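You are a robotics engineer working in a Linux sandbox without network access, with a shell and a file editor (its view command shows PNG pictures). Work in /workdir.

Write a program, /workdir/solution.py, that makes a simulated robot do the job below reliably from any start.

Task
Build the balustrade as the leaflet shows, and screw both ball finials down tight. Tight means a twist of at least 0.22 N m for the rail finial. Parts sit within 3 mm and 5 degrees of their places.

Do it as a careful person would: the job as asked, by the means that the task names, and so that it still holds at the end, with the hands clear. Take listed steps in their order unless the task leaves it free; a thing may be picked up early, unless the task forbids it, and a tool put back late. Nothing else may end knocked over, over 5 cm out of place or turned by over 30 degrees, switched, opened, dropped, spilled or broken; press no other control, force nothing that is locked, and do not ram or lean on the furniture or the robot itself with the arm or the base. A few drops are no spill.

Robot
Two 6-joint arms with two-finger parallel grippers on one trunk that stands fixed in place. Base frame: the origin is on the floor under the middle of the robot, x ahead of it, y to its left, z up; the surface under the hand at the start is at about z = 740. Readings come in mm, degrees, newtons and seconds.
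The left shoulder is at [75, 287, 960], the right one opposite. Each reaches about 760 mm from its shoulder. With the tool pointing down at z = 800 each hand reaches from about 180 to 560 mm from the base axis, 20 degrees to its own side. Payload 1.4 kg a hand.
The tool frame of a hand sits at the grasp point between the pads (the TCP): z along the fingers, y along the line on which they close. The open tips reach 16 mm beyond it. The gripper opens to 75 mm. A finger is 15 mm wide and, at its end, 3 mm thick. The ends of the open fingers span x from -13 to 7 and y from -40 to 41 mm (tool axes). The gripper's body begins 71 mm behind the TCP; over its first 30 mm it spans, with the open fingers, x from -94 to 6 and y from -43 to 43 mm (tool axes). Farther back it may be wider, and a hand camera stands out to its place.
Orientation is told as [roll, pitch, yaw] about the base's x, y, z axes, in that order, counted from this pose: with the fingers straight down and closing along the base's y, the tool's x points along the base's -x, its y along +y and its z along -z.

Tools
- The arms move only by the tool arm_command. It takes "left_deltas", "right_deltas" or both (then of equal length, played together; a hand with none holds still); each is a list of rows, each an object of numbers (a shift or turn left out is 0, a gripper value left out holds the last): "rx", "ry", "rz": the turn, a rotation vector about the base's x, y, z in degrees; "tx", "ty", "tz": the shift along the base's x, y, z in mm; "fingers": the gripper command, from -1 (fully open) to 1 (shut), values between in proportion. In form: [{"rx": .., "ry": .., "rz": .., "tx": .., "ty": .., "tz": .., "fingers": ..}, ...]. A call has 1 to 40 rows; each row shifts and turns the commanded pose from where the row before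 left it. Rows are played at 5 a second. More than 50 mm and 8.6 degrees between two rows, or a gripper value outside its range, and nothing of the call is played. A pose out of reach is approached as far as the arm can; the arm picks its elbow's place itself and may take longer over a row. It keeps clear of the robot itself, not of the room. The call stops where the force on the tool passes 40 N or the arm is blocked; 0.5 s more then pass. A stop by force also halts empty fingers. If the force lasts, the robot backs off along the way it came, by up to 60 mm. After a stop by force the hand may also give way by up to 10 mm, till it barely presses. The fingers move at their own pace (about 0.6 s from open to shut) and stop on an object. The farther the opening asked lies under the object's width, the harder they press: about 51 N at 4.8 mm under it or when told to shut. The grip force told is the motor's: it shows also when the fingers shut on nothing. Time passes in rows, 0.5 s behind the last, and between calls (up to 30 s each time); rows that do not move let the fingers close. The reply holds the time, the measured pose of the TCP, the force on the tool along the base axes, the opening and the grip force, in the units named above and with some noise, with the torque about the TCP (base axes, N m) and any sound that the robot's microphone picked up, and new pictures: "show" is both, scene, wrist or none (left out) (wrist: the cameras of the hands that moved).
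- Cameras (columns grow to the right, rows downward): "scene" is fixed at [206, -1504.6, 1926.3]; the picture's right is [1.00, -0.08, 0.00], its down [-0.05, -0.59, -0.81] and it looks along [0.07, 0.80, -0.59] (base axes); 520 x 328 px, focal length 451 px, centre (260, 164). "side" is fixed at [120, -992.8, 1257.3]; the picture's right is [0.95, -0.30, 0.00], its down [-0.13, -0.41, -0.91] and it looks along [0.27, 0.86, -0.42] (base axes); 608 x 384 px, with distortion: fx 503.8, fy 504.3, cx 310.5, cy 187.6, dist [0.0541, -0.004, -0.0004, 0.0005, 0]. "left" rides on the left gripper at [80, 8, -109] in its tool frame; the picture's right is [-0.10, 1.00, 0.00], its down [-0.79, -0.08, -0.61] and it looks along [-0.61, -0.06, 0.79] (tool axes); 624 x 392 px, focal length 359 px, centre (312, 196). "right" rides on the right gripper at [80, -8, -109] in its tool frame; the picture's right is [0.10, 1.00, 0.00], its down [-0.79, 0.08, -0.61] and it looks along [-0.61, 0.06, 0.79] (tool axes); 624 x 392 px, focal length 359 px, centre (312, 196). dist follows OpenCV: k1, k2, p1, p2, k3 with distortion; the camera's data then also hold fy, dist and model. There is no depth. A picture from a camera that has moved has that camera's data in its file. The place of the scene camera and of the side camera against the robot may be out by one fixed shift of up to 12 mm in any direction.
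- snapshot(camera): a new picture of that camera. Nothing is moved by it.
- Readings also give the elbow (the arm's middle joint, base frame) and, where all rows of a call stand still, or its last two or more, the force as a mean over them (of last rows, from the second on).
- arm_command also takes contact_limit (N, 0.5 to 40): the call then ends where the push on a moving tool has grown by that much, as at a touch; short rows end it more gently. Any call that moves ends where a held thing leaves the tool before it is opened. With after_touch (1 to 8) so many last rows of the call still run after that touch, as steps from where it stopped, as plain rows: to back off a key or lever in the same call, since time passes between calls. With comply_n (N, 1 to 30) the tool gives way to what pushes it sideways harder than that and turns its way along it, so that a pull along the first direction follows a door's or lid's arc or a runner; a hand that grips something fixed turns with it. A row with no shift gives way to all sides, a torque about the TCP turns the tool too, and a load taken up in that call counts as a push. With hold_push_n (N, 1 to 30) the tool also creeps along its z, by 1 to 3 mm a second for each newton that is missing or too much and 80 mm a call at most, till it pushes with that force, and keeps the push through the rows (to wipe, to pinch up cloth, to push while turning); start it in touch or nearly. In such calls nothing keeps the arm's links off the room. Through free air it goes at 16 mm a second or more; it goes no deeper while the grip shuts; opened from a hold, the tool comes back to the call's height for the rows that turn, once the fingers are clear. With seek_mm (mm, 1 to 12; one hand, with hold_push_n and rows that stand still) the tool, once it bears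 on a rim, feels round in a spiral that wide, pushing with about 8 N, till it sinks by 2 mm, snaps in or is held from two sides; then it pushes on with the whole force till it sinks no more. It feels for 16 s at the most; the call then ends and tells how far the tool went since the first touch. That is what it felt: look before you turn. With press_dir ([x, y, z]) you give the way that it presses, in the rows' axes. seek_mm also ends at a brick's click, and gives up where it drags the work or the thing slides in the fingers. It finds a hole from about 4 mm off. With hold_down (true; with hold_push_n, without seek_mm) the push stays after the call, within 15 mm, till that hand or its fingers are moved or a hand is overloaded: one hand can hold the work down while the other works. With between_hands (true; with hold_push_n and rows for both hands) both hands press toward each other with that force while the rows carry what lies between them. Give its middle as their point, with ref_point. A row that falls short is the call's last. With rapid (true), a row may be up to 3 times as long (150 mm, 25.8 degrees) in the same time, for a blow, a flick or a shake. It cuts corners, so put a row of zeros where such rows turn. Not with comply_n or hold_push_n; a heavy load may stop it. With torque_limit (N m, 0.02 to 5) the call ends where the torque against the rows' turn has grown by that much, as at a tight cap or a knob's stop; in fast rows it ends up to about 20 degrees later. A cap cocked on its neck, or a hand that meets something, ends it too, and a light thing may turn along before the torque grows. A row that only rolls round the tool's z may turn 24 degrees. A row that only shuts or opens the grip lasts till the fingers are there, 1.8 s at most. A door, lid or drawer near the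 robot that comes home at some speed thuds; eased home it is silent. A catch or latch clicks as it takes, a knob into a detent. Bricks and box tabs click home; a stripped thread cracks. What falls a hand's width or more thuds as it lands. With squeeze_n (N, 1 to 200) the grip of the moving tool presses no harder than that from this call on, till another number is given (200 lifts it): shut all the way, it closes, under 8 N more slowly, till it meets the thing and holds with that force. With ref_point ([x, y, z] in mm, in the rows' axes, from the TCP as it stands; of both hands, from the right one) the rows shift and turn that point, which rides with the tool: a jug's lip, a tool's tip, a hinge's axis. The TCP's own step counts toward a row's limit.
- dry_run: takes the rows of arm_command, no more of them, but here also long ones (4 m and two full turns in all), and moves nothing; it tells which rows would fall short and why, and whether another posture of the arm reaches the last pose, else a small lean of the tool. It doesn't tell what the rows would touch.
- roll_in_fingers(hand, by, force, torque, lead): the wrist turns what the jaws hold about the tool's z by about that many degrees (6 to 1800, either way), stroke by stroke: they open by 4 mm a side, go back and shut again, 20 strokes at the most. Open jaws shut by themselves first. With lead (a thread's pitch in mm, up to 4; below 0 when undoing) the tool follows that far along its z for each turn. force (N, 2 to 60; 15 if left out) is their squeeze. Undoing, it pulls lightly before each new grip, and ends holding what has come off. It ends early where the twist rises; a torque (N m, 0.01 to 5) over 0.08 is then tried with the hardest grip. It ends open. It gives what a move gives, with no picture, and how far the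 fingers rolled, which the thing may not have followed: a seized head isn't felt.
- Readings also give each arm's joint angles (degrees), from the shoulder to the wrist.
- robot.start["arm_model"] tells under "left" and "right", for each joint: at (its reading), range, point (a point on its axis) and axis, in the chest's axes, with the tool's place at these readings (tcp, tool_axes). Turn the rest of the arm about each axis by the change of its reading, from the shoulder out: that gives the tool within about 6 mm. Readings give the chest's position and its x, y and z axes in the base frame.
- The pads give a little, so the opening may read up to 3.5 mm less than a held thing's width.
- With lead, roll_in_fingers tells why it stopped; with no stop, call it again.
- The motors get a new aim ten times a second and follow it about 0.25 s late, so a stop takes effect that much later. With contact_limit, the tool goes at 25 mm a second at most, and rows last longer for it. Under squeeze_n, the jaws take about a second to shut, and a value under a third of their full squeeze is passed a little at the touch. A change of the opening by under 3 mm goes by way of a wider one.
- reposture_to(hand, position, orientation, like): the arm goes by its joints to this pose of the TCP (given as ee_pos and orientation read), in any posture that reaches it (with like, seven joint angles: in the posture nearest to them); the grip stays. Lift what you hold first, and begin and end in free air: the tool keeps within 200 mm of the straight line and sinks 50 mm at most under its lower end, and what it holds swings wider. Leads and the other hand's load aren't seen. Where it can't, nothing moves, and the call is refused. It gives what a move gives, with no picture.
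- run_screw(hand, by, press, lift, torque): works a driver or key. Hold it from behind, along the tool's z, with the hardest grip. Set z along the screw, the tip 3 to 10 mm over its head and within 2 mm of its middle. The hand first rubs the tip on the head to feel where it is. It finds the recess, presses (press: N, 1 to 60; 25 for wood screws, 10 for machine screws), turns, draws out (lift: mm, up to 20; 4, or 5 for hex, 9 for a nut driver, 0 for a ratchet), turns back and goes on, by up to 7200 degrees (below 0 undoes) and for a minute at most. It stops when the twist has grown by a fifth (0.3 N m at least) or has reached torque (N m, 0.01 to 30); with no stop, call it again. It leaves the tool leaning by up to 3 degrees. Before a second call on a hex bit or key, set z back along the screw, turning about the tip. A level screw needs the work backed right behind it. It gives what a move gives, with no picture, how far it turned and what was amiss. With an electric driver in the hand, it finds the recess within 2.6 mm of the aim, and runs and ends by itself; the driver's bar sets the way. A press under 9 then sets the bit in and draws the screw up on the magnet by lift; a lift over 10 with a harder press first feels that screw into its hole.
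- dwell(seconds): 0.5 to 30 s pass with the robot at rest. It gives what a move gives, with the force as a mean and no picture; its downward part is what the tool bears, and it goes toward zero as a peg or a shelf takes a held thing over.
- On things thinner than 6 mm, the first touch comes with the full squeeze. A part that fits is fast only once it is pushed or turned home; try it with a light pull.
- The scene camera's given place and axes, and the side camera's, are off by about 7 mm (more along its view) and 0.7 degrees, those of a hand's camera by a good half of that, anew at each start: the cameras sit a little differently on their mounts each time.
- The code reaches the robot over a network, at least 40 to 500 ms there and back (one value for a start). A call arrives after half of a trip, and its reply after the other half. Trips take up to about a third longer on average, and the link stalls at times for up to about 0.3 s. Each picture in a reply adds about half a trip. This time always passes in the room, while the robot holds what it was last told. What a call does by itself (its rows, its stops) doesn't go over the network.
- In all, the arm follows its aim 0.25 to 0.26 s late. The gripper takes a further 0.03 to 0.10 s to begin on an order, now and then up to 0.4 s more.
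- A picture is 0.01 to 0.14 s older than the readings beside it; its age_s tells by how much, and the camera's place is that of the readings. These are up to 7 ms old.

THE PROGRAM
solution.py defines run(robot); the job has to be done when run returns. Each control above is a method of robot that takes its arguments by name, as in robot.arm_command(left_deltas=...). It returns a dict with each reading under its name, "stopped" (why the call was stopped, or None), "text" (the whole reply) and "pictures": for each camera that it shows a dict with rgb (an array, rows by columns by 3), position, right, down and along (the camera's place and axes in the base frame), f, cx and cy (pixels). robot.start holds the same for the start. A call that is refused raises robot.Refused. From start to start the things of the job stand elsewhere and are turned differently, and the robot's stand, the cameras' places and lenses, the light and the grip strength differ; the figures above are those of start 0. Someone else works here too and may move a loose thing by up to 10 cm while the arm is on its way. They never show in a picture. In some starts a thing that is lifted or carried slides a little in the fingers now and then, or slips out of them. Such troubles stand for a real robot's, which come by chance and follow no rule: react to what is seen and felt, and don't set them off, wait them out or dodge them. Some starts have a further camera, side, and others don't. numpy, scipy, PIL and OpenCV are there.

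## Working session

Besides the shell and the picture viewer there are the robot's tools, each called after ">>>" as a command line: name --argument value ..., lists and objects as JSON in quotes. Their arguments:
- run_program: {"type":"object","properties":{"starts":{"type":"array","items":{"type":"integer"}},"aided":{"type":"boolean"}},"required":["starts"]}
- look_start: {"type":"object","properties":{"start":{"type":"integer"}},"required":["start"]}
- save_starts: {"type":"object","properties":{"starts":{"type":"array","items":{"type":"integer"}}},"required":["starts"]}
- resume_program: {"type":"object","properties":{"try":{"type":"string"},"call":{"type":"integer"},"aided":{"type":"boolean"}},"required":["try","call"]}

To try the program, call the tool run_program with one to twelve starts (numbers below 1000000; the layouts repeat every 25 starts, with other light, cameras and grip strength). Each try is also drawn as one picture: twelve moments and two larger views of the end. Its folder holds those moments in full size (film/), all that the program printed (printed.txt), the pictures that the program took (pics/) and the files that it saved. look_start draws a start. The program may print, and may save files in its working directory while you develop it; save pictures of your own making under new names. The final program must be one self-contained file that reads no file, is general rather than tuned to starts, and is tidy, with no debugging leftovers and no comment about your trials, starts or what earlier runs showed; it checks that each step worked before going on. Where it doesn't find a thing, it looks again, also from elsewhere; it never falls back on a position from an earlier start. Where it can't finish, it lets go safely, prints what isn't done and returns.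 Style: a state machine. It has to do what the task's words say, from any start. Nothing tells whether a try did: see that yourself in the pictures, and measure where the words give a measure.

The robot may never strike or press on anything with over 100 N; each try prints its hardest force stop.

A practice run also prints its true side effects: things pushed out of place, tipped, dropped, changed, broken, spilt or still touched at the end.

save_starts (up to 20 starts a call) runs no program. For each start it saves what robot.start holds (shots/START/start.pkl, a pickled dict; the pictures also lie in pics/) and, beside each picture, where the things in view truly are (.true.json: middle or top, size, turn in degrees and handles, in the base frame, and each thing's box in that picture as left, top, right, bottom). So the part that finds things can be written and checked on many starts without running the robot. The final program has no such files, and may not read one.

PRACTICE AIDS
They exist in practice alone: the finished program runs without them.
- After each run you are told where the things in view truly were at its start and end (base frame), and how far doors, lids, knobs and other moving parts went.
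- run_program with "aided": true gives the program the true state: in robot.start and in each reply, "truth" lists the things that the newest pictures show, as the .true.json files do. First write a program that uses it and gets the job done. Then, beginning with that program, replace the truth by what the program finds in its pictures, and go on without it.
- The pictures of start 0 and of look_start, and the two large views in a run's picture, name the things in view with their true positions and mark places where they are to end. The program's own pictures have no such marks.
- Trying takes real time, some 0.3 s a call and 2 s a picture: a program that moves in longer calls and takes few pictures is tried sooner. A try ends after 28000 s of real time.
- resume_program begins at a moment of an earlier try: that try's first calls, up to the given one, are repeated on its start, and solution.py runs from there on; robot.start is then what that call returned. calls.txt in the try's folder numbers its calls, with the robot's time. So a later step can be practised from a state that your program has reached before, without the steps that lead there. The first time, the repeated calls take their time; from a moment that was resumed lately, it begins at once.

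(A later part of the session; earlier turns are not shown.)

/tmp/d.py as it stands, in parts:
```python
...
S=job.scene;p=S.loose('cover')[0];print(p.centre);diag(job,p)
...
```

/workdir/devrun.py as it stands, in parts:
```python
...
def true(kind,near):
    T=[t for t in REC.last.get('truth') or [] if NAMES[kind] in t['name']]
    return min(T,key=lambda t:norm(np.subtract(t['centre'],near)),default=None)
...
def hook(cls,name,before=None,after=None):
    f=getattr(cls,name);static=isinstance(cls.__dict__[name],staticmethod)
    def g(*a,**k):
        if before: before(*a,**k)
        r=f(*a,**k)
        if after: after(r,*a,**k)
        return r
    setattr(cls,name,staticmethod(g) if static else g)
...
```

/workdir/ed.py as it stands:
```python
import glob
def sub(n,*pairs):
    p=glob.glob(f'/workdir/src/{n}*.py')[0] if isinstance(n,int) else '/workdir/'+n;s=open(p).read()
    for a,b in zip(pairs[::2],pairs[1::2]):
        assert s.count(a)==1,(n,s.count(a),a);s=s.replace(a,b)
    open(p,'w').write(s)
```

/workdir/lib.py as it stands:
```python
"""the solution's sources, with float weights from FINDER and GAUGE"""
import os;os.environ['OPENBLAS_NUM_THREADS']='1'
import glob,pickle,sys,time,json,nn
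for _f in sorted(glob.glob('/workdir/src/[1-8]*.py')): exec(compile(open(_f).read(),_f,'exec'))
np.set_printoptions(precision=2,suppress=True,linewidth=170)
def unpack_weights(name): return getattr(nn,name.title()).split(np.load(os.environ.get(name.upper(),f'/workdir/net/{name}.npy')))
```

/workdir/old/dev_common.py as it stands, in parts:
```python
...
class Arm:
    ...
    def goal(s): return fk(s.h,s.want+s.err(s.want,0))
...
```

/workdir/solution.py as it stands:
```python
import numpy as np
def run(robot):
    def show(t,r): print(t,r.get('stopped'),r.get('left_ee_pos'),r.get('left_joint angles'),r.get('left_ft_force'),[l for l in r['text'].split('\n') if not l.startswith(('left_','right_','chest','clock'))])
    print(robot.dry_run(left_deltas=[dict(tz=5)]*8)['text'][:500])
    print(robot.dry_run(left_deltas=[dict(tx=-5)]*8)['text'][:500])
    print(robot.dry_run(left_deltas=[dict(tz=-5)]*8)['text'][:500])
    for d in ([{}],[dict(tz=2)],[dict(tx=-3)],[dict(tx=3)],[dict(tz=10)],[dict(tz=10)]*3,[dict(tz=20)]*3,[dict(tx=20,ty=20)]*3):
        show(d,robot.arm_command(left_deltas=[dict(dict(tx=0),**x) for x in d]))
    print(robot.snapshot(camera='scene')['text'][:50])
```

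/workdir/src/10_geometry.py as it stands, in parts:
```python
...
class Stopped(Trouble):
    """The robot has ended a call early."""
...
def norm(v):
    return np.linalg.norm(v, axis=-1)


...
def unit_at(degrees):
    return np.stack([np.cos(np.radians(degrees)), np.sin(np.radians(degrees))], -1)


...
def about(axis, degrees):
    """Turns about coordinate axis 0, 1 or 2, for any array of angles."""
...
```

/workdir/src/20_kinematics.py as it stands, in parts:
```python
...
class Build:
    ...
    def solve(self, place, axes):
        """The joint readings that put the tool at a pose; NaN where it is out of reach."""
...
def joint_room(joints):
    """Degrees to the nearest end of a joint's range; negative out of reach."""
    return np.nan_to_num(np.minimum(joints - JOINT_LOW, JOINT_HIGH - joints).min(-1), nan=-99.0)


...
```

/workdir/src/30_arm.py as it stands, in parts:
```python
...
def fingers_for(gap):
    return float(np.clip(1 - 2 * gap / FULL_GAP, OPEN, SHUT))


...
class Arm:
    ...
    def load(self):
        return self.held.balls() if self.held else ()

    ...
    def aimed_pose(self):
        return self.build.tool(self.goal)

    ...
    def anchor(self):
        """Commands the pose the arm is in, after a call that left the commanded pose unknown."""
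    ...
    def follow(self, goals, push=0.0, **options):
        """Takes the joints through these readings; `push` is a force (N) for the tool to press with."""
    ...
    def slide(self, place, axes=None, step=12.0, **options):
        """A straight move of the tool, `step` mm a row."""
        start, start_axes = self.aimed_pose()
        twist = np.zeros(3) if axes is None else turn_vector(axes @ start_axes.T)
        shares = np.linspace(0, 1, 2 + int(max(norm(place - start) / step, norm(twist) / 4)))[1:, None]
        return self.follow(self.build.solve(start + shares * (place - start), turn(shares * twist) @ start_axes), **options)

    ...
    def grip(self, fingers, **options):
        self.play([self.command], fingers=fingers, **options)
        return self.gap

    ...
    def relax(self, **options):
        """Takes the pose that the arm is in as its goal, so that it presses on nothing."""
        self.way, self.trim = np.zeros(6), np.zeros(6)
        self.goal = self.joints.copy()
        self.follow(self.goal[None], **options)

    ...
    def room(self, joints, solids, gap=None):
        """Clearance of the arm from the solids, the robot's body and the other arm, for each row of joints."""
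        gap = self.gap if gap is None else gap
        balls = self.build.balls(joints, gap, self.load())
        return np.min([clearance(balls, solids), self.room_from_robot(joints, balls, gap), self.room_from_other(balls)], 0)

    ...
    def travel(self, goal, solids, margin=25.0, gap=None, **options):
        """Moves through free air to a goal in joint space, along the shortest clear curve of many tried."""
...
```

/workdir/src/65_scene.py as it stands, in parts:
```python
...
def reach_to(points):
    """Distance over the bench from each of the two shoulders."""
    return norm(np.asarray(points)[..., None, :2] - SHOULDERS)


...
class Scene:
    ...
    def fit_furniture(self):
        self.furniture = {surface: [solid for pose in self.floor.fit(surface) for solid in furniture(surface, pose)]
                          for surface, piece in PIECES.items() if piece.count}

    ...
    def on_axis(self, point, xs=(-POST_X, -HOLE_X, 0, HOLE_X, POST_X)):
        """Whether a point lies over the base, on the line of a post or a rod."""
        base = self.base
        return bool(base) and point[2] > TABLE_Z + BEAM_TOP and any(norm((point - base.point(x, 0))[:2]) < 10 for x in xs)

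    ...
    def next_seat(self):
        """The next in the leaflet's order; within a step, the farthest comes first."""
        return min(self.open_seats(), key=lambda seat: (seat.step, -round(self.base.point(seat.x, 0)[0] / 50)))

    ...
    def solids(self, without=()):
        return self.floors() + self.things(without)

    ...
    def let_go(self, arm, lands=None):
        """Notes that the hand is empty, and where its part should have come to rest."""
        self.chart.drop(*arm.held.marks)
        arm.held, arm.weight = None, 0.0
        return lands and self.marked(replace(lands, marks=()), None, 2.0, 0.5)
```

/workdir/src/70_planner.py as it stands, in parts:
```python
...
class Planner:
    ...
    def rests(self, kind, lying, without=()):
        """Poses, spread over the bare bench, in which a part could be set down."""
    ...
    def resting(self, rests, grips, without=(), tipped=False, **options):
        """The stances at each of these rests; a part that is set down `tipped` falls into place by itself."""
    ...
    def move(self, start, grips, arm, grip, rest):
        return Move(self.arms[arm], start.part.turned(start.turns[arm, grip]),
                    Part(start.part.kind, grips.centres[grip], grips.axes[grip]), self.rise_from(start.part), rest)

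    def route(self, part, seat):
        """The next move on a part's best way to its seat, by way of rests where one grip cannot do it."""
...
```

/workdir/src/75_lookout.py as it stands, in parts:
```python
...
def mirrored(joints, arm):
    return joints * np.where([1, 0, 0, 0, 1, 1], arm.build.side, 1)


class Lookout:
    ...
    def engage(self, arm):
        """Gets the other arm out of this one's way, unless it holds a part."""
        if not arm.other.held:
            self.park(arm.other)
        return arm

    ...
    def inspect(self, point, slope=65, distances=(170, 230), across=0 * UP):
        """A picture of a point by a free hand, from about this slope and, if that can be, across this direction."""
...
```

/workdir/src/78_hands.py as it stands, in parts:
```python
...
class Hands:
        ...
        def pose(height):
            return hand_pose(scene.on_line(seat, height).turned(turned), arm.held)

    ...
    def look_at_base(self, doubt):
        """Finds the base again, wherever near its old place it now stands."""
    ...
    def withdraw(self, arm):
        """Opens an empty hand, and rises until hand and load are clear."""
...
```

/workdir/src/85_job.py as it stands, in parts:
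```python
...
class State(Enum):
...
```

```bash
cd /workdir && cat > /tmp/p.py <<'E'
import sys;sys.path.insert(0,'/workdir')
from ed import sub
sub(75,'''class Lookout:''','''def is_parked(arm):
    return np.abs(arm.goal - mirrored(PARKED, arm)).max() < 1


class Lookout:''','''        goal = mirrored(PARKED, arm)
        if np.abs(arm.goal - goal).max() > 1:
            arm.travel(goal, solids or self.scene.solids())''','''        if not is_parked(arm):
            arm.travel(mirrored(PARKED, arm), solids or self.scene.solids())''',
'''        active = [np.abs(arm.goal - mirrored(PARKED, arm)).max() > 1 for arm in self.arms]
        for index in np.argsort(reach_to(point) - 120 * np.array(active) + RANDOM.normal(0, 25, 2)):''',
'''        parked = np.array([is_parked(arm) for arm in self.arms])
        for index in np.argsort(reach_to(point) + 120 * parked + RANDOM.normal(0, 25, 2)):''')
sub(78,'''            self.look_at_base(25)
''','''            self.look_at_base(25)
            self.lookout.engage(arm)
''','''        arm.slide(place, axes, step=3, rest=1)
        centre, twists = place + axes @ arm.held.centre, about(2, -np.arange(4, 73, 4))
        arm.follow(arm.build.solve(centre + twists @ (place - centre), twists @ axes), rest=1)
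''','''        centre, twists = place + axes @ arm.held.centre, about(2, -np.arange(4, 73, 4))
        with suppress(Stopped):
            arm.slide(place, axes, step=3, rest=1)
            arm.follow(arm.build.solve(centre + twists @ (place - centre), twists @ axes), rest=1)
''','np.linspace(arc[0], arc[3], 10)','np.linspace(arc[0], arc[2], 8)',
'''        """Opens an empty hand, and rises until hand and load are clear."""
        if not arm.held:
            arm.relax(fingers=fingers_for(arm.gap + 12), rest=3)
        place, axes = arm.aimed_pose()
        path = arm.build.solve(place + np.outer(np.arange(0, 200, 10), UP), axes)
        path = path[np.minimum.accumulate(joint_room(path)) > 0]
        clear = np.flatnonzero(arm.room(path, self.scene.solids()) > 20) if len(path) else ()
        if len(path):
            arm.follow(path[:clear[0] + 1 if len(clear) else None])
''','''        """Opens an empty hand, and rises until hand and load are clear. A part that sticks on the base is left there."""
        if not arm.held:
            arm.relax(fingers=fingers_for(arm.gap + 12), rest=3)
        for _ in range(8):
            (place, axes), height = arm.aimed_pose(), arm.pose()[0][2]
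            higher = arm.build.solve(place + 25 * UP, axes)
            if arm.room(arm.goal[None], self.scene.solids())[0] > 20 or joint_room(higher) < 0:
                break
            arm.slide(place + 25 * UP, rest=1)
            if arm.held and self.scene.on_axis(place + axes @ arm.held.centre) and arm.pose()[0][2] < height + 8:
                self.scene.let_go(arm)
                return self.withdraw(arm)
''')
sub(70,'''        stretch = np.maximum(-35 - joints[ok, 2], 0) / 15
''','''        stretch = np.maximum(-35 - joints[ok, 2], 0) / 15 + np.maximum(-60 - arm.build.side * joints[ok, 0], 0) / 4
''','''self.resting(self.rests(part.kind, lying, part.marks), grips, part.marks, wanted=np.isfinite(start.costs))''',
'''self.resting(self.rests(part.kind, lying, part.marks), grips, part.marks,
                                         wanted=np.isfinite(start.costs), drops=(0, 3, 6))''')
sub(85,'''        for arm in self.arms:
            lost = arm.held''','''        self.scene.fit_furniture()
        for arm in (arm for arm in self.arms if not is_parked(arm)):
            lost = arm.held''')
E
python3 /tmp/p.py; cat >> /tmp/d.py <<'E'
t=time.time();m=P.route(p,S.next_seat());print(m.part.kind,m.rest.centre,time.time()-t)
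t=time.time();S.fit_furniture();print(time.time()-t)
E
python3 /tmp/d.py | tail -2; cat src/62_floor*
```

```text
rod [400. 300. 761.] 1.2630550861358643
0.8114316463470459
# ---------------------------------------------------------------- the furniture

@dataclass(frozen=True)
class Piece:
    """A surface as seen from above: its level, and what each of SURFACES, seen through that level, says of it."""
    level: float
    votes: tuple
    half: tuple = ()
    count: int = 0


PIECES = {"table": Piece(TABLE_Z, (-0.1, 1, -1, -1, -1, -1, -1)),
          "board": Piece(BOARD_Z, (-0.02, -2, 1, -0.5, 0, -0.2, 0), (148.5, 114), 2),
          "rest": Piece(BOARD_Z, (-0.02, -2, -1, 1, 0, -0.2, 0), (25, 120), 1),
          "holder": Piece(779.0, (-0.02, -2, -2, -1, 1, -0.2, 0), (18, 85), 1),
          "leaflet": Piece(742.0, (-0.02, -2, -2, -1, 0, 1, 0), (12, 212), 1)}     # the strip behind its lower edge


class Floor:
    """The bench from above: for each surface, how well the pictures agree that it lies in each cell."""

    CELL, SHEET = 4.0, 540
    GRID = np.dstack(np.meshgrid(np.arange(-160, 1000, CELL), np.arange(-900, 900, CELL))).astype(np.float32)

    def __init__(self):
        self.tallies = {surface: np.zeros((2,) + self.GRID.shape[:2], np.float32) for surface in PIECES}
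        self.searched = np.zeros(self.GRID.shape[:2], bool)     # seen to be bare since a part went missing

    def absorb(self, view):
        place, axes = view.camera()
        x, y = np.moveaxis(self.GRID - place[:2].astype(np.float32), -1, 0)
        nearness = 200 ** 2 / (x * x + y * y + float(place[2] - BOARD_Z) ** 2 + 150 ** 2)
        nearness *= x * float(axes[0, 2]) + y * float(axes[1, 2]) + float((BOARD_Z - place[2]) * axes[2, 2]) > 40

        def from_above(picture, level):
            warp = view.lens(4) @ axes.T @ np.c_[self.CELL * EX, self.CELL * EY, np.r_[self.GRID[0, 0], level] - place]
            return cv2.warpPerspective(picture, warp, x.shape[::-1], flags=cv2.WARP_INVERSE_MAP | cv2.INTER_LINEAR)

        for surface, piece in PIECES.items():
            votes = nearness * from_above(view.surfaces @ np.float32(piece.votes), piece.level)
            self.tallies[surface] = self.tallies[surface] / (1 + 0.4 * np.abs(votes)) + [votes, np.abs(votes)]
        self.searched |= (from_above(view.bareness(), BOARD_Z - 5) > 0.7) & (nearness > 0.12)

    def evidence(self, surface):
        return self.tallies[surface][0] / (self.tallies[surface][1] + 0.03)

    def fit(self, surface):
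        """The poses (x, y, yaw) at which such pieces best fill their places, with bare bench before and beside them."""
        piece, evidence, poses = PIECES[surface], self.evidence(surface), []
        size = np.round(2 * np.array(piece.half) / self.CELL).astype(int)
        middle = np.array(evidence.shape[::-1]) / 2

        def best_at(yaw):
            axes = about(2, yaw)[:2, :2]
            warp = np.c_[axes, middle - axes @ np.full(2, self.SHEET / 2)]
            sheet = cv2.warpAffine(evidence, warp, (self.SHEET,) * 2, flags=cv2.WARP_INVERSE_MAP | cv2.INTER_LINEAR)
            inner = cv2.boxFilter(sheet, -1, size, anchor=(0, 0), normalize=False)
            outer = cv2.boxFilter(sheet, -1, size + [4, 8], anchor=(4, 4), normalize=False)
            shown = cv2.boxFilter(np.maximum(sheet, 0), -1, size, anchor=(0, 0)) > 0.04
            _, score, _, corner = cv2.minMaxLoc(np.where(shown, 2 * inner - outer, -np.inf))
            return score, *(self.GRID[0, 0] + self.CELL * (warp @ np.r_[corner + (size - 1) / 2, 1])), yaw

        for _ in range(piece.count):
            best = max(map(best_at, np.arange(-60, 120, 4.0)))
            for step in (2, 1, 0.5):
                best = max(best, best_at(best[3] - step), best_at(best[3] + step))
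            if best[0] > -size.prod():
                poses.append(np.array(best[1:]))
                evidence[(np.abs((self.GRID - best[1:3]) @ about(2, best[3])[:2, :2]) < piece.half).all(-1)] = -1
        return poses

    def bare_spots(self):
        """Points of the table and the boards with bare surface all around."""
        spots = []
        for surface in ("table", "board"):
            bare = cv2.erode((self.evidence(surface) > 0.5).astype(np.uint8), np.ones((15, 15)))[::5, ::5] > 0
            spots.append(np.c_[self.GRID[::5, ::5][bare], np.full(bare.sum(), PIECES[surface].level)])
        return np.vstack(spots)

    def hiding_places(self):
        """Points on or beside the known bench where a part could still lie unseen."""
        bench = np.maximum(self.evidence("table"), self.evidence("board")) > 0.5
        near = cv2.blur(bench.astype(np.float32), (61, 61)) > 0.2
        unseen = cv2.erode((near & ~self.searched).astype(np.uint8), np.ones((3, 3)))[::2, ::2] > 0
        return np.c_[self.GRID[::2, ::2][unseen], np.full(unseen.sum(), BOARD_Z + 10)]

    def give_up_around(self, point):
        self.searched |= norm(self.GRID - point[:2]) < 90


def furniture(surface, pose):
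    """The solids of a piece at a pose, with some allowance for the pose's error."""
    axes, foot = about(2, pose[2]), np.r_[pose[:2], TABLE_Z]
    boxes = {"board": [([0, 0, 7.5], (151, 116.5, 7.5), 0)],
             "rest": [([0, 0, 6], (28, 135, 6.5), 0)] + [([0, y, 11], (28, 28, 11), 0) for y in (-90, 90)],
             "holder": [([0, 0, 27], (20, 88, 12), 0)],
             "leaflet": [([67, 0, 132], (156, 245, 8), 61.5), ([155, 0, 65], (85, 245, 65), 0)]}[surface]
    return [Solid(foot + axes @ centre, half, 0, axes @ about(1, -slope)) for centre, half, slope in boxes]
```

```bash
cd /workdir && python3 - <<'E'
from lib import *
np.set_printoptions(precision=0)
tot=0
for f in sorted(glob.glob('runs/01[2-9]_*/log.pkl')):
    try: L,V=pickle.load(open(f,'rb'))
    except Exception as e: continue
    tot+=1
    for i,x in enumerate(L):
        n,name,k,r=x[:4]
        if r.get('stopped') and 'left the tool' in r['stopped']:
            h='left' if 'left_deltas' in k else 'right';p=np.array(r[h+'_ee_pos'])
            T0=min(L[i-1][3].get('truth') or [],key=lambda t:norm(np.array(L[i-1][3][h+'_ee_pos'])-t['centre']),default=None)
            later=[y[3]['truth'] for y in L[i+1:i+14] if y[3].get('truth')]
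            T=min([t for t in later[-1] if t['name']==T0['name']],key=lambda t:norm(p-t['centre']),default=None) if later and T0 else None
            print(f[5:17],n,x[4],k,r['stopped'][8:18],p,T0 and T0['name'],T and (np.round(T['centre']),round(T['tilt'])))
print(tot)
E
grep -h "moved\|is gone" runs/01[5-9]*/dev.txt | cut -c1-120 | head -20
```

```text
016_start102 267 TIGHTEN {'right_deltas': 38} in row 37  [ 488. -175.  980.] finial collar (array([ 473., -160.,  934.]), 0)
016_start102 284 TIGHTEN {'right_deltas': 36} in row 23  [ 490. -157.  986.] finial collar (array([ 474., -160.,  934.]), 0)
016_start102 300 TIGHTEN {'right_deltas': 34} in row 30  [ 491. -167.  983.] finial collar (array([ 474., -161.,  934.]), 0)
017_start143 101 FIT {'right_deltas': 23} in row 9 ( [ 424.  259. 1039.] post foot cover (array([388., 282., 764.]), 0)
019_start169 147 SET_DOWN {'left_deltas': 34} in row 34  [243. 478. 819.] post foot cover (array([242., 483., 764.]), 0)
019_start169 346 PICK {'left_deltas': 7} in row 7 ( [608. -50. 844.] slim urn (array([603., -55., 786.]), 0)
019_start171 127 PICK {'right_deltas': 6} in row 6 ( [277.  82. 812.] post foot cover (array([299.,  78., 749.]), 0)
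54
390/138 PICK cover L25 [627. 450. 749.] t0 REST Trouble: the cover is gone.
117/46 PICK bead R-35 [ 490. -239.  772.] t0 REST Trouble: the bead is gone.
169/71 PICK cover L-10 [212. 286. 764.] t0 REST Trouble: the cover is gone.
769/332 PICK urn R55 [328. -85. 753.] t72 REST Trouble: the urn has been moved.
154/62 PICK cover L40 [ 64. 552. 767.] t19 REST Trouble: the cover has been moved.
338/141 PICK cover L0 [296.  77. 754.] t0 REST Trouble: the cover has been moved.
```

```bash
cd /workdir && cat x2.py; cat src/50_eye* | sed -n 95,184p; cat src/60_chart*
```

```text
ODD=8
def EXP(job):
    T={tuple(t['centre']):t for v in REC.views for t in v['truth'] or [] if t['tilt']>25 and not any(k in t['name'] for k in('plain','base'))}
    for p in T:
        for _ in range(ODD):
            with suppress(Trouble): job.lookout.inspect(np.array(p,float),RANDOM.uniform(25,80),np.array([170,230])*RANDOM.uniform(.8,1.3),np.r_[unit_at(RANDOM.uniform(0,360)),0])
_follow=Arm.follow
def follow(arm,goals,*a,**k):
    if REC.last['clock']>TMAX+250: raise RuntimeError('time')
    try: r=_follow(arm,goals,*a,**k)
    except Stopped:
        r=next(q for _,n,_,q,*_ in REC.log[::-1] if n=='arm_command')
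        if 'torque_limit' in k: twist(arm,r,'S:'+str(r['stopped'])[:30])
        raise
    if REC.job.state is State.TIGHTEN and k.get('rest')==2: twist(arm,r,'')
    if REC.job.state is State.PLACE_BASE and np.any(k.get('push',0)): say('F',k['push'][:2].round(),(arm.pose()[0]-arm.aimed_pose()[0]).round())
    return r
def twist(arm,r,note):
    t=true('finial',arm.pose()[0]);say('|%.2f'%r[arm.name+'_moment'][2],t and '%d %d'%(t['centre'][2]-740,t['yaw']),note,*[l for l in r['text'].split('\n') if 'heard' in l or 'crack' in l])
Arm.follow=follow
        answer = self.layer("out", self.block("f", fine + unfold(self.layer("up1", middle))))[0]
        return softmax(answer[..., :13]), 16 * answer[..., 13:15], 24 * np.exp(answer[..., 15])


class Gauge(Net):
    """For each crop of 48 x 48 pixels: kind, shift of the middle, blur, size and axis of the thing in it."""

    def __call__(self, crops):
        x = self.rectified("a", self.layer("stem", encode(crops, 2)))
        x = self.block("c", self.layer("down2", fold(self.block("b", self.rectified("down1", fold(x))))))
        x = self.block("d", self.layer("gather", fold(self.rectified("down3", fold(x)), 3)))
        x = self.layer("out", x)[:, 0, 0]
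        return (softmax(x[:, :13]), 0.2 * x[:, 13:15], 0.05 * np.exp(np.clip(x[:, 15], -2, 3)), 0.2 * x[:, 16],
                0.5 * x[:, 17:23][:, [[0, 3, 4], [3, 1, 5], [4, 5, 2]]], 0.5 * x[:, 23:26])


class Eye:
    """The finder proposes things; the gauge homes in on each, in crops that stand upright."""

    def __init__(self):
        self.finder, self.gauge = Finder("finder"), Gauge("gauge")
        rays = sheet_rays(sheet_grid(1))
        self.tangents = (rays[..., :2] / rays[..., 2:]).astype(np.float32)

    def candidates(self, view):
        """Rays and angular sizes of likely things. The view keeps the map of surfaces."""
        source = self.tangents * np.float32(view.focal) + view.lens()[:2, 2].astype(np.float32)
        odds, shifts, sizes = self.finder(cv2.remap(view.rgb, source, None, cv2.INTER_LINEAR))
        rays = unit(np.dstack([*np.meshgrid(*(np.arange(n // 4) for n in view.rgb.shape[1::-1])),
                               np.ones(np.array(view.rgb.shape[:2]) // 4)]) @ np.linalg.inv(view.lens(4)).T)
        cells = (2 * SHEET_FOCAL * rays[..., :2] / (1 + rays[..., 2:]) + np.array(SHEET[::-1]) / 2) / 4 - 0.5
        view.surfaces = cv2.remap(odds, cells.astype(np.float32), None, cv2.INTER_LINEAR,
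                                  borderMode=cv2.BORDER_REPLICATE)[..., :len(SURFACES)]
        shares = odds[..., len(SURFACES):].sum(2)
        voters = shares > 0.3
        spots, sizes, shares = (sheet_grid(4) + shifts)[voters], sizes[voters], shares[voters]
        groups, found = cKDTree(spots).query_ball_point(spots, 2 + 0.35 * sizes), []
        free = np.ones(len(spots), bool)
        for first in np.argsort([-shares[group].sum() for group in groups]):
            group = groups[first]
            if free[first] and shares[group].sum() > 1 + sizes[first] ** 2 / 400:
                spot, size = np.average(spots[group], 0, shares[group]), np.median(sizes[group])
                free &= norm(spots - spot) > 0.7 * size
                ray = sheet_rays(spot)
                found.append((ray, size * (1 + ray[2]) / (2 * SHEET_FOCAL)))
        return found[:40]

    def measure(self, view, rays, sizes, up, mirror):
        """One pass of the gauge; all that it tells is turned into the camera's axes."""
        right = unit(np.cross(1e-4 * EX - up, rays))
        frames = np.stack([mirror * right, np.cross(rays, right), rays], 2)
        crops = []
        for frame, pitch in zip(frames, sizes / 34):
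            warp = view.lens() @ frame @ [[pitch, 0, -47.5 * pitch], [0, pitch, -47.5 * pitch], [0, 0, 1]]
            crop = cv2.warpPerspective(view.rgb, warp, (96, 96), flags=cv2.WARP_INVERSE_MAP | cv2.INTER_LINEAR)
            crops.append(cv2.GaussianBlur(cv2.resize(crop, (48, 48), interpolation=cv2.INTER_AREA), (3, 3), 0.4))
        odds, shifts, blurs, growth, spreads, tops = self.gauge(np.array(crops))
        rays = unit(apply(frames, np.c_[shifts * sizes[:, None], np.ones(len(rays))]))
        return rays, sizes * np.exp(np.clip(growth, -0.5, 0.5)), odds, blurs, frames @ spreads @ inverse(frames), apply(frames, tops)

    def read(self, view, up, expected=()):
        """The sightings in a view; `expected` adds candidates where things are thought to be."""
        candidates = self.candidates(view) + list(expected)
        if not candidates:
            return []
        rays, sizes = map(np.array, zip(*candidates))
        for mirror in (1, -1):
            rays, sizes, odds, *_ = self.measure(view, rays, sizes, up, mirror)
            keep = []
            for i in np.argsort(odds[:, 0]):
                if odds[i, 0] < 0.9 and all(norm(rays[keep] - rays[i]) > 0.15 * sizes[i]):
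                    keep.append(i)
            if not keep:
                return []
            rays, sizes = rays[keep], sizes[keep]
        passes = [self.measure(view, rays, sizes, up, mirror) for mirror in (1, -1)]
        found = []
        for before, ray, size, odds, blur, spread, top in zip(rays, *(np.mean(pair, 0) for pair in zip(*passes))):
            kind = list(SPANS)[odds[1:].argmax()]
            blur = np.hypot(blur, norm(ray - before) / size / 2)
            axis = np.linalg.eigh(spread)[1][:, 2]
            quality = odds[1:].max() * min(1.0, 0.07 / blur) * min(1.0, size * view.focal / 12)
            found.append(Sighting(kind, unit(ray), SPANS[kind] / size, blur,
                                  axis * np.copysign(1, axis @ top), abs(axis @ top), quality))
        found.sort(key=lambda sighting: -sighting.quality)
        return [s for i, s in enumerate(found) if s.quality > 0.3 and view.shows(s.ray, -5) and not any(
            norm(s.ray - better.ray) * s.distance < (0.6 if better.kind == s.kind else 0.2) * SPANS[s.kind]
            for better in found[:i])]


# ---------------------------------------------------------------- where things are

MARKED_BY = {kind: kind for kind in ROUND_KINDS} | {"rod": "tip", "rail": "eye"}


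def standing_levels(kind):
    """Heights at which a sighted thing is found when it stands upright."""
    if kind in ROUND_KINDS:
        return [floor + SHAPES[kind].height / 2 for floor in (TABLE_Z, BOARD_Z)]
    return [TABLE_Z + offset[2] for feature, offset in BASE_FEATURES if feature == kind][:1]


@dataclass(eq=False)
class Mark:
    """A point that is followed from picture to picture. In a hand, its place and axis count in tool axes."""
    kind: str
    carrier: Arm = None
    credit: float = 0.0
    seen: int = -1          # number of the last picture that showed it
    levelled: bool = False
    spread: np.ndarray = field(default_factory=lambda: np.zeros((3, 3)))
    top: np.ndarray = field(default_factory=lambda: np.zeros(3))

    def vote(self, axis, sense, weight):
        self.spread = 0.9 * self.spread + weight * np.outer(axis, axis)
        self.top = 0.9 * self.top + weight * sense * axis

    def axis(self):
        axis = np.linalg.eigh(self.spread)[1][:, 2]
        sense = axis @ self.top / (np.trace(self.spread) + 1e-9)
        if self.kind in ROUND_KINDS and not self.carrier and abs(axis[2]) < 0.4:    # a lying part slopes one way only
            sense += np.clip(12 * axis[2] * np.cos(np.radians(SHAPES[self.kind].lying[0])), -0.8, 0.8)
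        return axis * np.copysign(1, sense)


class Chart:
    """A Kalman filter over both arms' build errors and all marks. The base is one mark: x, y and yaw."""

    def __init__(self, arms, seats):
        self.arms, self.seats, self.marks, self.pictures = arms, seats, [], 0
        self.rough, self.started = True, 0      # whether this is a first pass, and how many marks were started
        self.matched = []                       # the known marks in the last picture, once for each feature shown
        self.seeking_base = False               # whether the base may have left the place where it was
        self.postures = {arm: np.zeros(6) for arm in arms}
        self.state = np.tile(Build.USUAL, 2)
        self.doubt = np.diag(np.tile(Build.SPREAD, 2) ** 2)
        self.rebuild()

    def slot(self, owner):
        if isinstance(owner, Arm):
            return len(Build.USUAL) * self.arms.index(owner) + np.arange(len(Build.USUAL))
        return 2 * len(Build.USUAL) + 3 * self.marks.index(owner) + np.arange(3)

    def value(self, mark):
        return self.state[self.slot(mark)]

    def place(self, mark):
        if mark.carrier is None:
            return self.value(mark)
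        place, axes = mark.carrier.pose()
        return place + axes @ self.value(mark)

    def sigma(self, mark):
        return np.sqrt(np.diag(self.doubt)[self.slot(mark)])

    def of(self, *kinds):
        """Marks outside the hands, the most trusted first."""
        return sorted((m for m in self.marks if m.kind in kinds and m.carrier is None), key=lambda m: (-m.credit, -m.seen))

    def add(self, mark, value, sigma):
        self.marks.append(mark)
        self.started += 1
        self.state, self.doubt = np.r_[self.state, value], np.pad(self.doubt, (0, 3))
        self.doubt[self.slot(mark), self.slot(mark)] = np.square(sigma)
        return mark

    def loosen(self, marks, shift, twist=(0, 0, 0), pivot=np.zeros(3)):
        """The marks may have moved as one body: by this much along each axis, and by this much about the pivot."""
        moves = [riding(self.value(mark) - pivot) for mark in marks]
        moves = np.vstack([np.vstack([move[:2] * [1, 1, 0, 0, 0, 1], np.eye(6)[5]]) if mark.kind == "base" else move
                           for mark, move in zip(marks, moves)]) * np.r_[shift, twist]
        slots = np.ravel([self.slot(mark) for mark in marks])
        self.doubt[np.ix_(slots, slots)] += moves @ moves.T

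    def drop(self, *marks):
        for mark in marks:
            if mark in self.marks:
                keep = np.setdiff1d(np.arange(len(self.state)), self.slot(mark))
                self.state, self.doubt = self.state[keep], self.doubt[np.ix_(keep, keep)]
                self.marks.remove(mark)

    def features(self):
        """All that a picture may show: (mark, kind, offset on the base)."""
        return [(mark, kind, offset) for mark in self.marks
                for kind, offset in (BASE_FEATURES if mark.kind == "base" else [(mark.kind, None)])]

    def expected(self, view):
        """Rays and angular sizes of the features that should be in the picture."""
        place, axes = view.camera()
        seen = [((Base(self.value(mark)).point(offset[0], offset[2]) if mark.kind == "base" else self.place(mark)) - place) @ axes
                for mark, _, offset in self.features()]
        return [(unit(v), SPANS[kind] / norm(v)) for v, (_, kind, _) in zip(seen, self.features())
                if view.shows(v, 0) and 50 < norm(v) < 450]

    def linearise(self, view, state, pairs):
        """Misses (across the ray, and in log distance), their slopes and their noise for (sighting, feature) pairs."""
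        builds = {arm: Build(arm.build.side, state[self.slot(arm)]) for arm in view.slopes}
        eye, eye_axes = builds[view.arm].camera(view.joints, view.way)
        hands = {arm: build.tool(arm.joints, arm.leaning()) for arm, build in builds.items() if arm.held}
        misses, slopes, noises = [], [], []
        for sighting, (mark, _, offset) in pairs:
            slot, moves = self.slot(mark), np.zeros((3, len(state)))
            point, moves[:, slot] = state[slot], np.eye(3)
            if mark.kind == "base":
                lever = about(2, point[2]) @ offset
                point, moves[:, slot[2]] = np.r_[point[:2], TABLE_Z] + lever, riding(lever)[:, 5]
            elif mark.carrier:
                hand, moves[:, slot] = hands[mark.carrier]
                point = hand + moves[:, slot] @ point
                moves[:, self.slot(mark.carrier)] = riding(point - hand) @ view.slopes[mark.carrier][0]
            moves[:, self.slot(view.arm)] -= riding(point - eye) @ view.slopes[view.arm][1]
            seen = (point - eye) @ eye_axes
            across, distance = turn_onto(sighting.ray)[:, :2].T, norm(seen)
            misses.append(np.r_[-across @ seen / distance, np.log(sighting.distance / distance)])
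            slopes.append(np.vstack([across - np.outer(across @ seen, seen) / distance ** 2, seen / distance]) @ eye_axes.T @ moves / distance)
            bearing = np.hypot(sighting.blur * SPANS[sighting.kind], 0.25) / sighting.distance
            noises.append([bearing, bearing, 0.015 + 0.8 * sighting.blur])
        return np.ravel(misses), np.vstack(slopes), np.ravel(noises) ** 2

    def pair_up(self, view, sightings):
        """The likeliest set of pairs: each match narrows down where the other things should appear."""
        pairs = [(s, feature) for s in sightings for feature in self.features() if feature[1] == s.kind]
        if not pairs:
            return []
        misses, slopes, noises = self.linearise(view, self.state, pairs)
        every = np.arange(len(pairs))

        def gains(misses, spread):
            blocks, each = spread.reshape(len(pairs), 3, -1, 3)[every, :, every], misses.reshape(-1, 3)
            surprise = np.sum(each * np.linalg.solve(blocks, each[..., None])[..., 0], 1)
            return np.where(np.abs(each).max(1) < 0.5, -0.5 * (surprise + np.linalg.slogdet(blocks + 1e-12 * np.eye(3))[1]) - 1, -1)

        def follow_from(first, misses, spread):
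            chosen, total, free = [], 0.0, np.ones(len(pairs), bool)
            while (gain := gains(misses, spread)[first]) > 0 and free[first]:
                chosen, total = chosen + [pairs[first]], total + gain
                free &= [s is not pairs[first][0] and (f[0] is not pairs[first][1][0] or f[2] is not pairs[first][1][2]) for s, f in pairs]
                rows = 3 * first + np.arange(3)
                pull = np.linalg.solve(spread[np.ix_(rows, rows)], spread[rows]).T
                misses, spread = misses - pull @ misses[rows], spread - pull @ spread[rows] + np.diag(np.isin(np.arange(len(misses)), rows))
                first = np.argmax(np.where(free, gains(misses, spread), -9))
            return total, chosen

        spread = slopes @ self.doubt @ slopes.T + 2 * np.diag(noises)
        return max((follow_from(first, misses, spread) for first in np.argsort(-gains(misses, spread))[:6]),
                   key=lambda outcome: outcome[0])[1]

    def absorb(self, view, sightings):
        """Takes in a picture: corrects builds and marks, starts new marks and discredits those that are gone."""
        self.pictures += 1
        postures = {arm: arm.joints for arm in self.arms if arm.held} | {view.arm: view.joints}
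        self.age(postures)
        view.slopes = {arm: arm.build.slopes(joints) for arm, joints in postures.items()}
        pairs = self.pair_up(view, sightings)
        place, axes = view.camera()
        for sighting in sightings:
            point = place + axes @ sighting.ray * sighting.distance
            if all(sighting is not paired for paired, _ in pairs) and self.could_be_new(sighting, point):
                mark = self.add(Mark(sighting.kind), point, 100)
                pairs.append((sighting, (mark, mark.kind, None)))
        if pairs:
            self.correct(view, pairs)
        axes = view.camera()[1]
        for sighting, (mark, _, _) in pairs:
            mark.credit, mark.seen = min(mark.credit + sighting.quality, 3.0), self.pictures
            axis = axes @ sighting.axis @ (mark.carrier.pose()[1] if mark.carrier else np.eye(3))
            mark.vote(axis, sighting.sense, sighting.quality * (0.03 / sighting.blur) ** 2)
            self.level(mark)
        self.matched = [mark for _, (mark, _, _) in pairs if mark.credit > 1]
        self.rebuild()
        self.discredit(view, sightings)
        self.find_base()

    def could_be_new(self, sighting, point):
        """Whether an unmatched sighting is clear, and lies where such a thing can be."""
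        kind, slack = sighting.kind, 10 + 0.12 * sighting.distance
        if sighting.quality < 0.5 or sighting.distance > 800 or norm(point[:2]) > 950 or point[2] < TABLE_Z - slack:
            return False
        if kind in BASE_KINDS:
            return (self.seeking_base or not self.of("base")) and abs(point[2] - standing_levels(kind)[0]) < slack
        if any(mark.carrier and mark.kind == kind and norm(self.place(mark) - point) < 45 for mark in self.marks):
            return False
        seats = [Base(self.value(mark)).point(seat.x + end, 0) for mark in self.of("base") for seat in self.seats
                 for end in ((-POST_X, POST_X) if seat.kind == "rail" else (0,)) if seat.tried and MARKED_BY[seat.kind] == kind]
        if any(norm((point - seat)[:2]) < slack for seat in seats):
            return True
        return point[2] < (TABLE_Z + ROD_TOP if kind == "tip" else BOARD_Z + 30) + slack

    def age(self, postures):
        """All drifts a little from picture to picture, and an arm's passing offsets fade as it moves."""
        for arm, joints in postures.items():
            slot, kept = self.slot(arm)[24:], 0.93 * np.exp(-np.abs(joints - self.postures[arm]).max() / 20)
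            self.postures[arm] = joints
            self.state[slot] *= kept
            self.doubt[slot] *= kept
            self.doubt[:, slot] *= kept
            self.doubt[slot, slot] += (1 - kept ** 2) * Build.SPREAD[24:] ** 2
        drifts = [[0.08, 0.08, 0.02 if mark.levelled or mark.kind == "base" else 0.08] for mark in self.marks]
        self.doubt += np.diag(np.r_[np.tile(0.008 * Build.SPREAD, 2), np.ravel(drifts)] ** 2)
        self.rebuild()

    def rebuild(self):
        for arm in self.arms:
            arm.build = Build(arm.build.side, self.state[self.slot(arm)])

    def correct(self, view, pairs):
        state = self.state
        for round_ in range(3):
            misses, slopes, noises = self.linearise(view, state, pairs)
            if round_:
                noises = noises * np.repeat(np.maximum(1, np.sum((misses ** 2 / noises).reshape(-1, 3), 1) / 5), 3)
            gain = np.linalg.solve(slopes @ self.doubt @ slopes.T + np.diag(noises), slopes @ self.doubt).T
            state = self.state + gain @ (misses + slopes @ (state - self.state))
        doubt = self.doubt - gain @ slopes @ self.doubt
        self.state, self.doubt = state, (doubt + doubt.T) / 2
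        self.rebuild()

    def level(self, mark):
        """Pins an upright thing's height, once only one of its usual heights fits."""
        if self.rough or mark.levelled or mark.carrier or (mark.kind in ROUND_KINDS and abs(mark.axis()[2]) < 0.985):
            return
        slot = self.slot(mark)[2]
        height, sigma = self.state[slot], self.sigma(mark)[2]
        fitting = [z for z in standing_levels(mark.kind) if abs(z - height) < 2.5 * sigma + 1]
        if len(fitting) == 1 and (sigma < 2 or mark.kind not in ROUND_KINDS):
            gain = self.doubt[slot] / (sigma ** 2 + 0.1)
            self.state, self.doubt = self.state + gain * (fitting[0] - height), self.doubt - np.outer(gain, self.doubt[slot])
            mark.levelled = True

    def discredit(self, view, sightings):
        """A mark loses credit where the picture shows bare furniture, or another thing, in its place."""
        place, axes = view.camera()
        for mark in self.of(*SPANS):
            point = self.value(mark)
            seen = (point - place) @ axes
            if mark.seen == self.pictures or not view.shows(seen, 15) or norm(seen) > 600:
                continue
            bare = view.bare_at(point - 10 * mark.axis() * (mark.kind in ("tip", "stud", "shoulder")))
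            taken = any(norm(np.cross(seen, s.ray)) < 0.7 * SPANS[mark.kind] and s.quality > 0.7
                        and abs(s.distance - norm(seen)) < 0.15 * norm(seen) for s in sightings)
            if self.sigma(mark).max() < 12 + 0.02 * norm(seen) and (bare or taken):
                mark.credit -= min(1.6, 350 / norm(seen)) * (1 if bare else 0.6)
                if mark.credit <= 0:
                    self.drop(mark)

    def find_base(self):
        """Joins stray holes, shoulders and studs into a base, which replaces one that is being sought."""
        strays, old = self.of(*BASE_KINDS), self.of("base")
        if len(strays) < 3 or (old and not self.seeking_base):
            return
        points = np.array([self.value(mark)[:2] for mark in strays])
        guesses = np.array([(i, offset[0]) for i, mark in enumerate(strays) for kind, offset in BASE_FEATURES if kind == mark.kind])
        index, along = guesses[:, 0].astype(int), guesses[:, 1]
        a, b = np.nonzero((along[:, None] > along) & (index[:, None] != index))
        ways = unit(points[index[a]] - points[index[b]])
        centres = (points[index[a]] + points[index[b]] - ways * (along[a] + along[b])[:, None]) / 2
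        fits = norm(centres[:, None] + ways[:, None] * along[:, None] - points[index]) < 9
        scores = fits @ [min(strays[i].credit, 1.5) for i in index] * fits[np.arange(len(a)), a]
        for mark in old:
            scores[norm(centres - self.value(mark)[:2]) > 150] = 0
        if len(a) and scores.max() > 2.6:
            best = scores.argmax()
            yaw = self.value(old[0])[2] if old else 0
            yaw += (heading(ways[best]) - yaw + 90) % 180 - 90
            sigma = 3 + 2 * min(self.sigma(strays[i]).max() for i in index[fits[best]])
            self.drop(*old, *strays)
            self.add(Mark("base", credit=3.0, seen=self.pictures), np.r_[centres[best], yaw], [sigma, sigma, 4])

    def start_over(self):
        """Keeps the estimates as first guesses only, so that pictures taken before calibration can be taken in anew."""
        self.rough = False
        self.drop(*[mark for mark in self.marks if mark.credit < 1.2])
        self.doubt = np.diag(np.r_[np.tile(Build.SPREAD, 2), np.full(3 * len(self.marks), 8.0)] ** 2)
        for mark in self.marks:
            mark.credit = 0.1
        self.rebuild()
```

```bash
cd /workdir && cat > x3.py <<'E'
DROPS={};DROPPING=lambda:START in DROPSTARTS
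_run_along=Arm.run_along
def run_along(arm,curve,**k):
    key=REC.job.seat and id(REC.job.seat)
    if arm.held and DROPPING() and key not in DROPS:
        DROPS[key]=RANDOM.random()<(.2 if arm.held.kind=='rail' else .45)
        if DROPS[key]:
            n=max(2,int(len(curve)*RANDOM.uniform(0,.9)));_run_along(arm,curve[:n])
            say('DROP',arm.held.kind,arm.pose()[0].round());arm.follow(curve[n:n+1],fingers=fingers_for(arm.gap+20),rest=3);arm.grip(SHUT);arm.anchor();raise Stopped('dropped')
    return _run_along(arm,curve,**k)
Arm.run_along=run_along
def extra(state,job):
    if state is State.PICK and DROPPING():
        p=job.move.part;t=true(p.kind,p.centre)
        if t: say('true',np.round(t['centre']),'t%d'%t['tilt'])
        if t and p.kind not in LONG_KINDS and t['tilt']>20 and tuple(np.round(t['centre'])) not in DROPS:
            DROPS[tuple(np.round(t['centre']))]=1
            for _ in range(6):
                with suppress(Trouble): job.lookout.inspect(np.array(t['centre'],float),RANDOM.uniform(25,80),np.array([170,230])*RANDOM.uniform(.8,1.3),np.r_[unit_at(RANDOM.uniform(0,360)),0])
hook(Job,'choose',after=extra)
ODD=0
E
(python3 fake.py 8 21 > /tmp/f1.txt &); python3 fake.py 22 13 > /tmp/f2.txt; sleep 20; cat /tmp/f1.txt /tmp/f2.txt | cut -c1-600
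```

```text
8 seated 16 t 1974 pics 127 cpu 48 base [-149.    3.] P P P L55 (rest rod lying 6) L50 (rest rod lying 15) L50 cover:1.8/56 L65 (rest cover up 7) L55 L-70 (rest rod lying 1) R-60 L65 rod:2.1/-4 L-70 (rest rod lying 1) L-70 R55 sleeve:2.8/-5 L-40 L-45 R45 bead:1.7/-4 R55 urn:2.0/-4 R50 bead:2.3/-4 L40 R50 collar:1.9/-4 R55 !TOUCH FIT -3 R55 R60 finial:1.6/6
21 seated 16 t 1761 pics 110 cpu 36 base [-203.   23.] P !TOUCH PICK -2 (rest cover up 1) P P L25 (rest cover up -1) L55 L55 L50 rod:1.9/-4 L50 rod:1.9/-3 L50 rod:1.9/-4 L-35 L-45 L65 (rest sleeve up 1) R60 sleeve:2.9/-6 R60 urn:2.0/-5 L55 bead:2.5/-4 R40 bead:1.7/13 L30 R50 !TOUCH FIT -2 L0 R55 (rest finial up -1) L55 finial:4.0/5 L50 finial:1.9/5
22 seated 16 t 1543 pics 98 cpu 33 base [0. 0.] L55 cover:1.9/13 L40 cover:2.6/72 L45 rod:1.8/-4 L45 rod:2.9/-4 L50 rod:2.1/-4 L-40 (rest cup up 0) L-45 L-45 (rest sleeve up 0) L-45 L60 sleeve:2.3/-4 R55 urn:2.1/-4 R55 bead:1.7/-4 R20 R40 L-20 R-20 R60 L55 finial:2.9/6
13 seated 16 t 1651 pics 108 cpu 44 base [0. 0.] L55 L45 (rest cover up 0) L55 cover:1.6/13 L50 rod:1.8/-4 L60 rod:2.0/-4 L45 rod:1.7/-3 L45 cup:1.4/59 R55 sleeve:3.1/-4 L55 sleeve:2.3/-4 R95 (rest urn lying -1) L-45 (rest urn up -1) L60 urn:1.6/-4 L-30 (rest rail up -12) !TOUCH SET_DOWN -7 R20 bead:1.0/45 L45 R20 rail:1.9/-4 R-5 R40 collar:2.4/-4 R50 R50
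```

```bash
cd /workdir && python3 build.py dev x2.py x3.py MAXT=22 TMAX=2900 "DROPSTARTS=(175,178,181,182,184)"
```

```text
637836 chars
```

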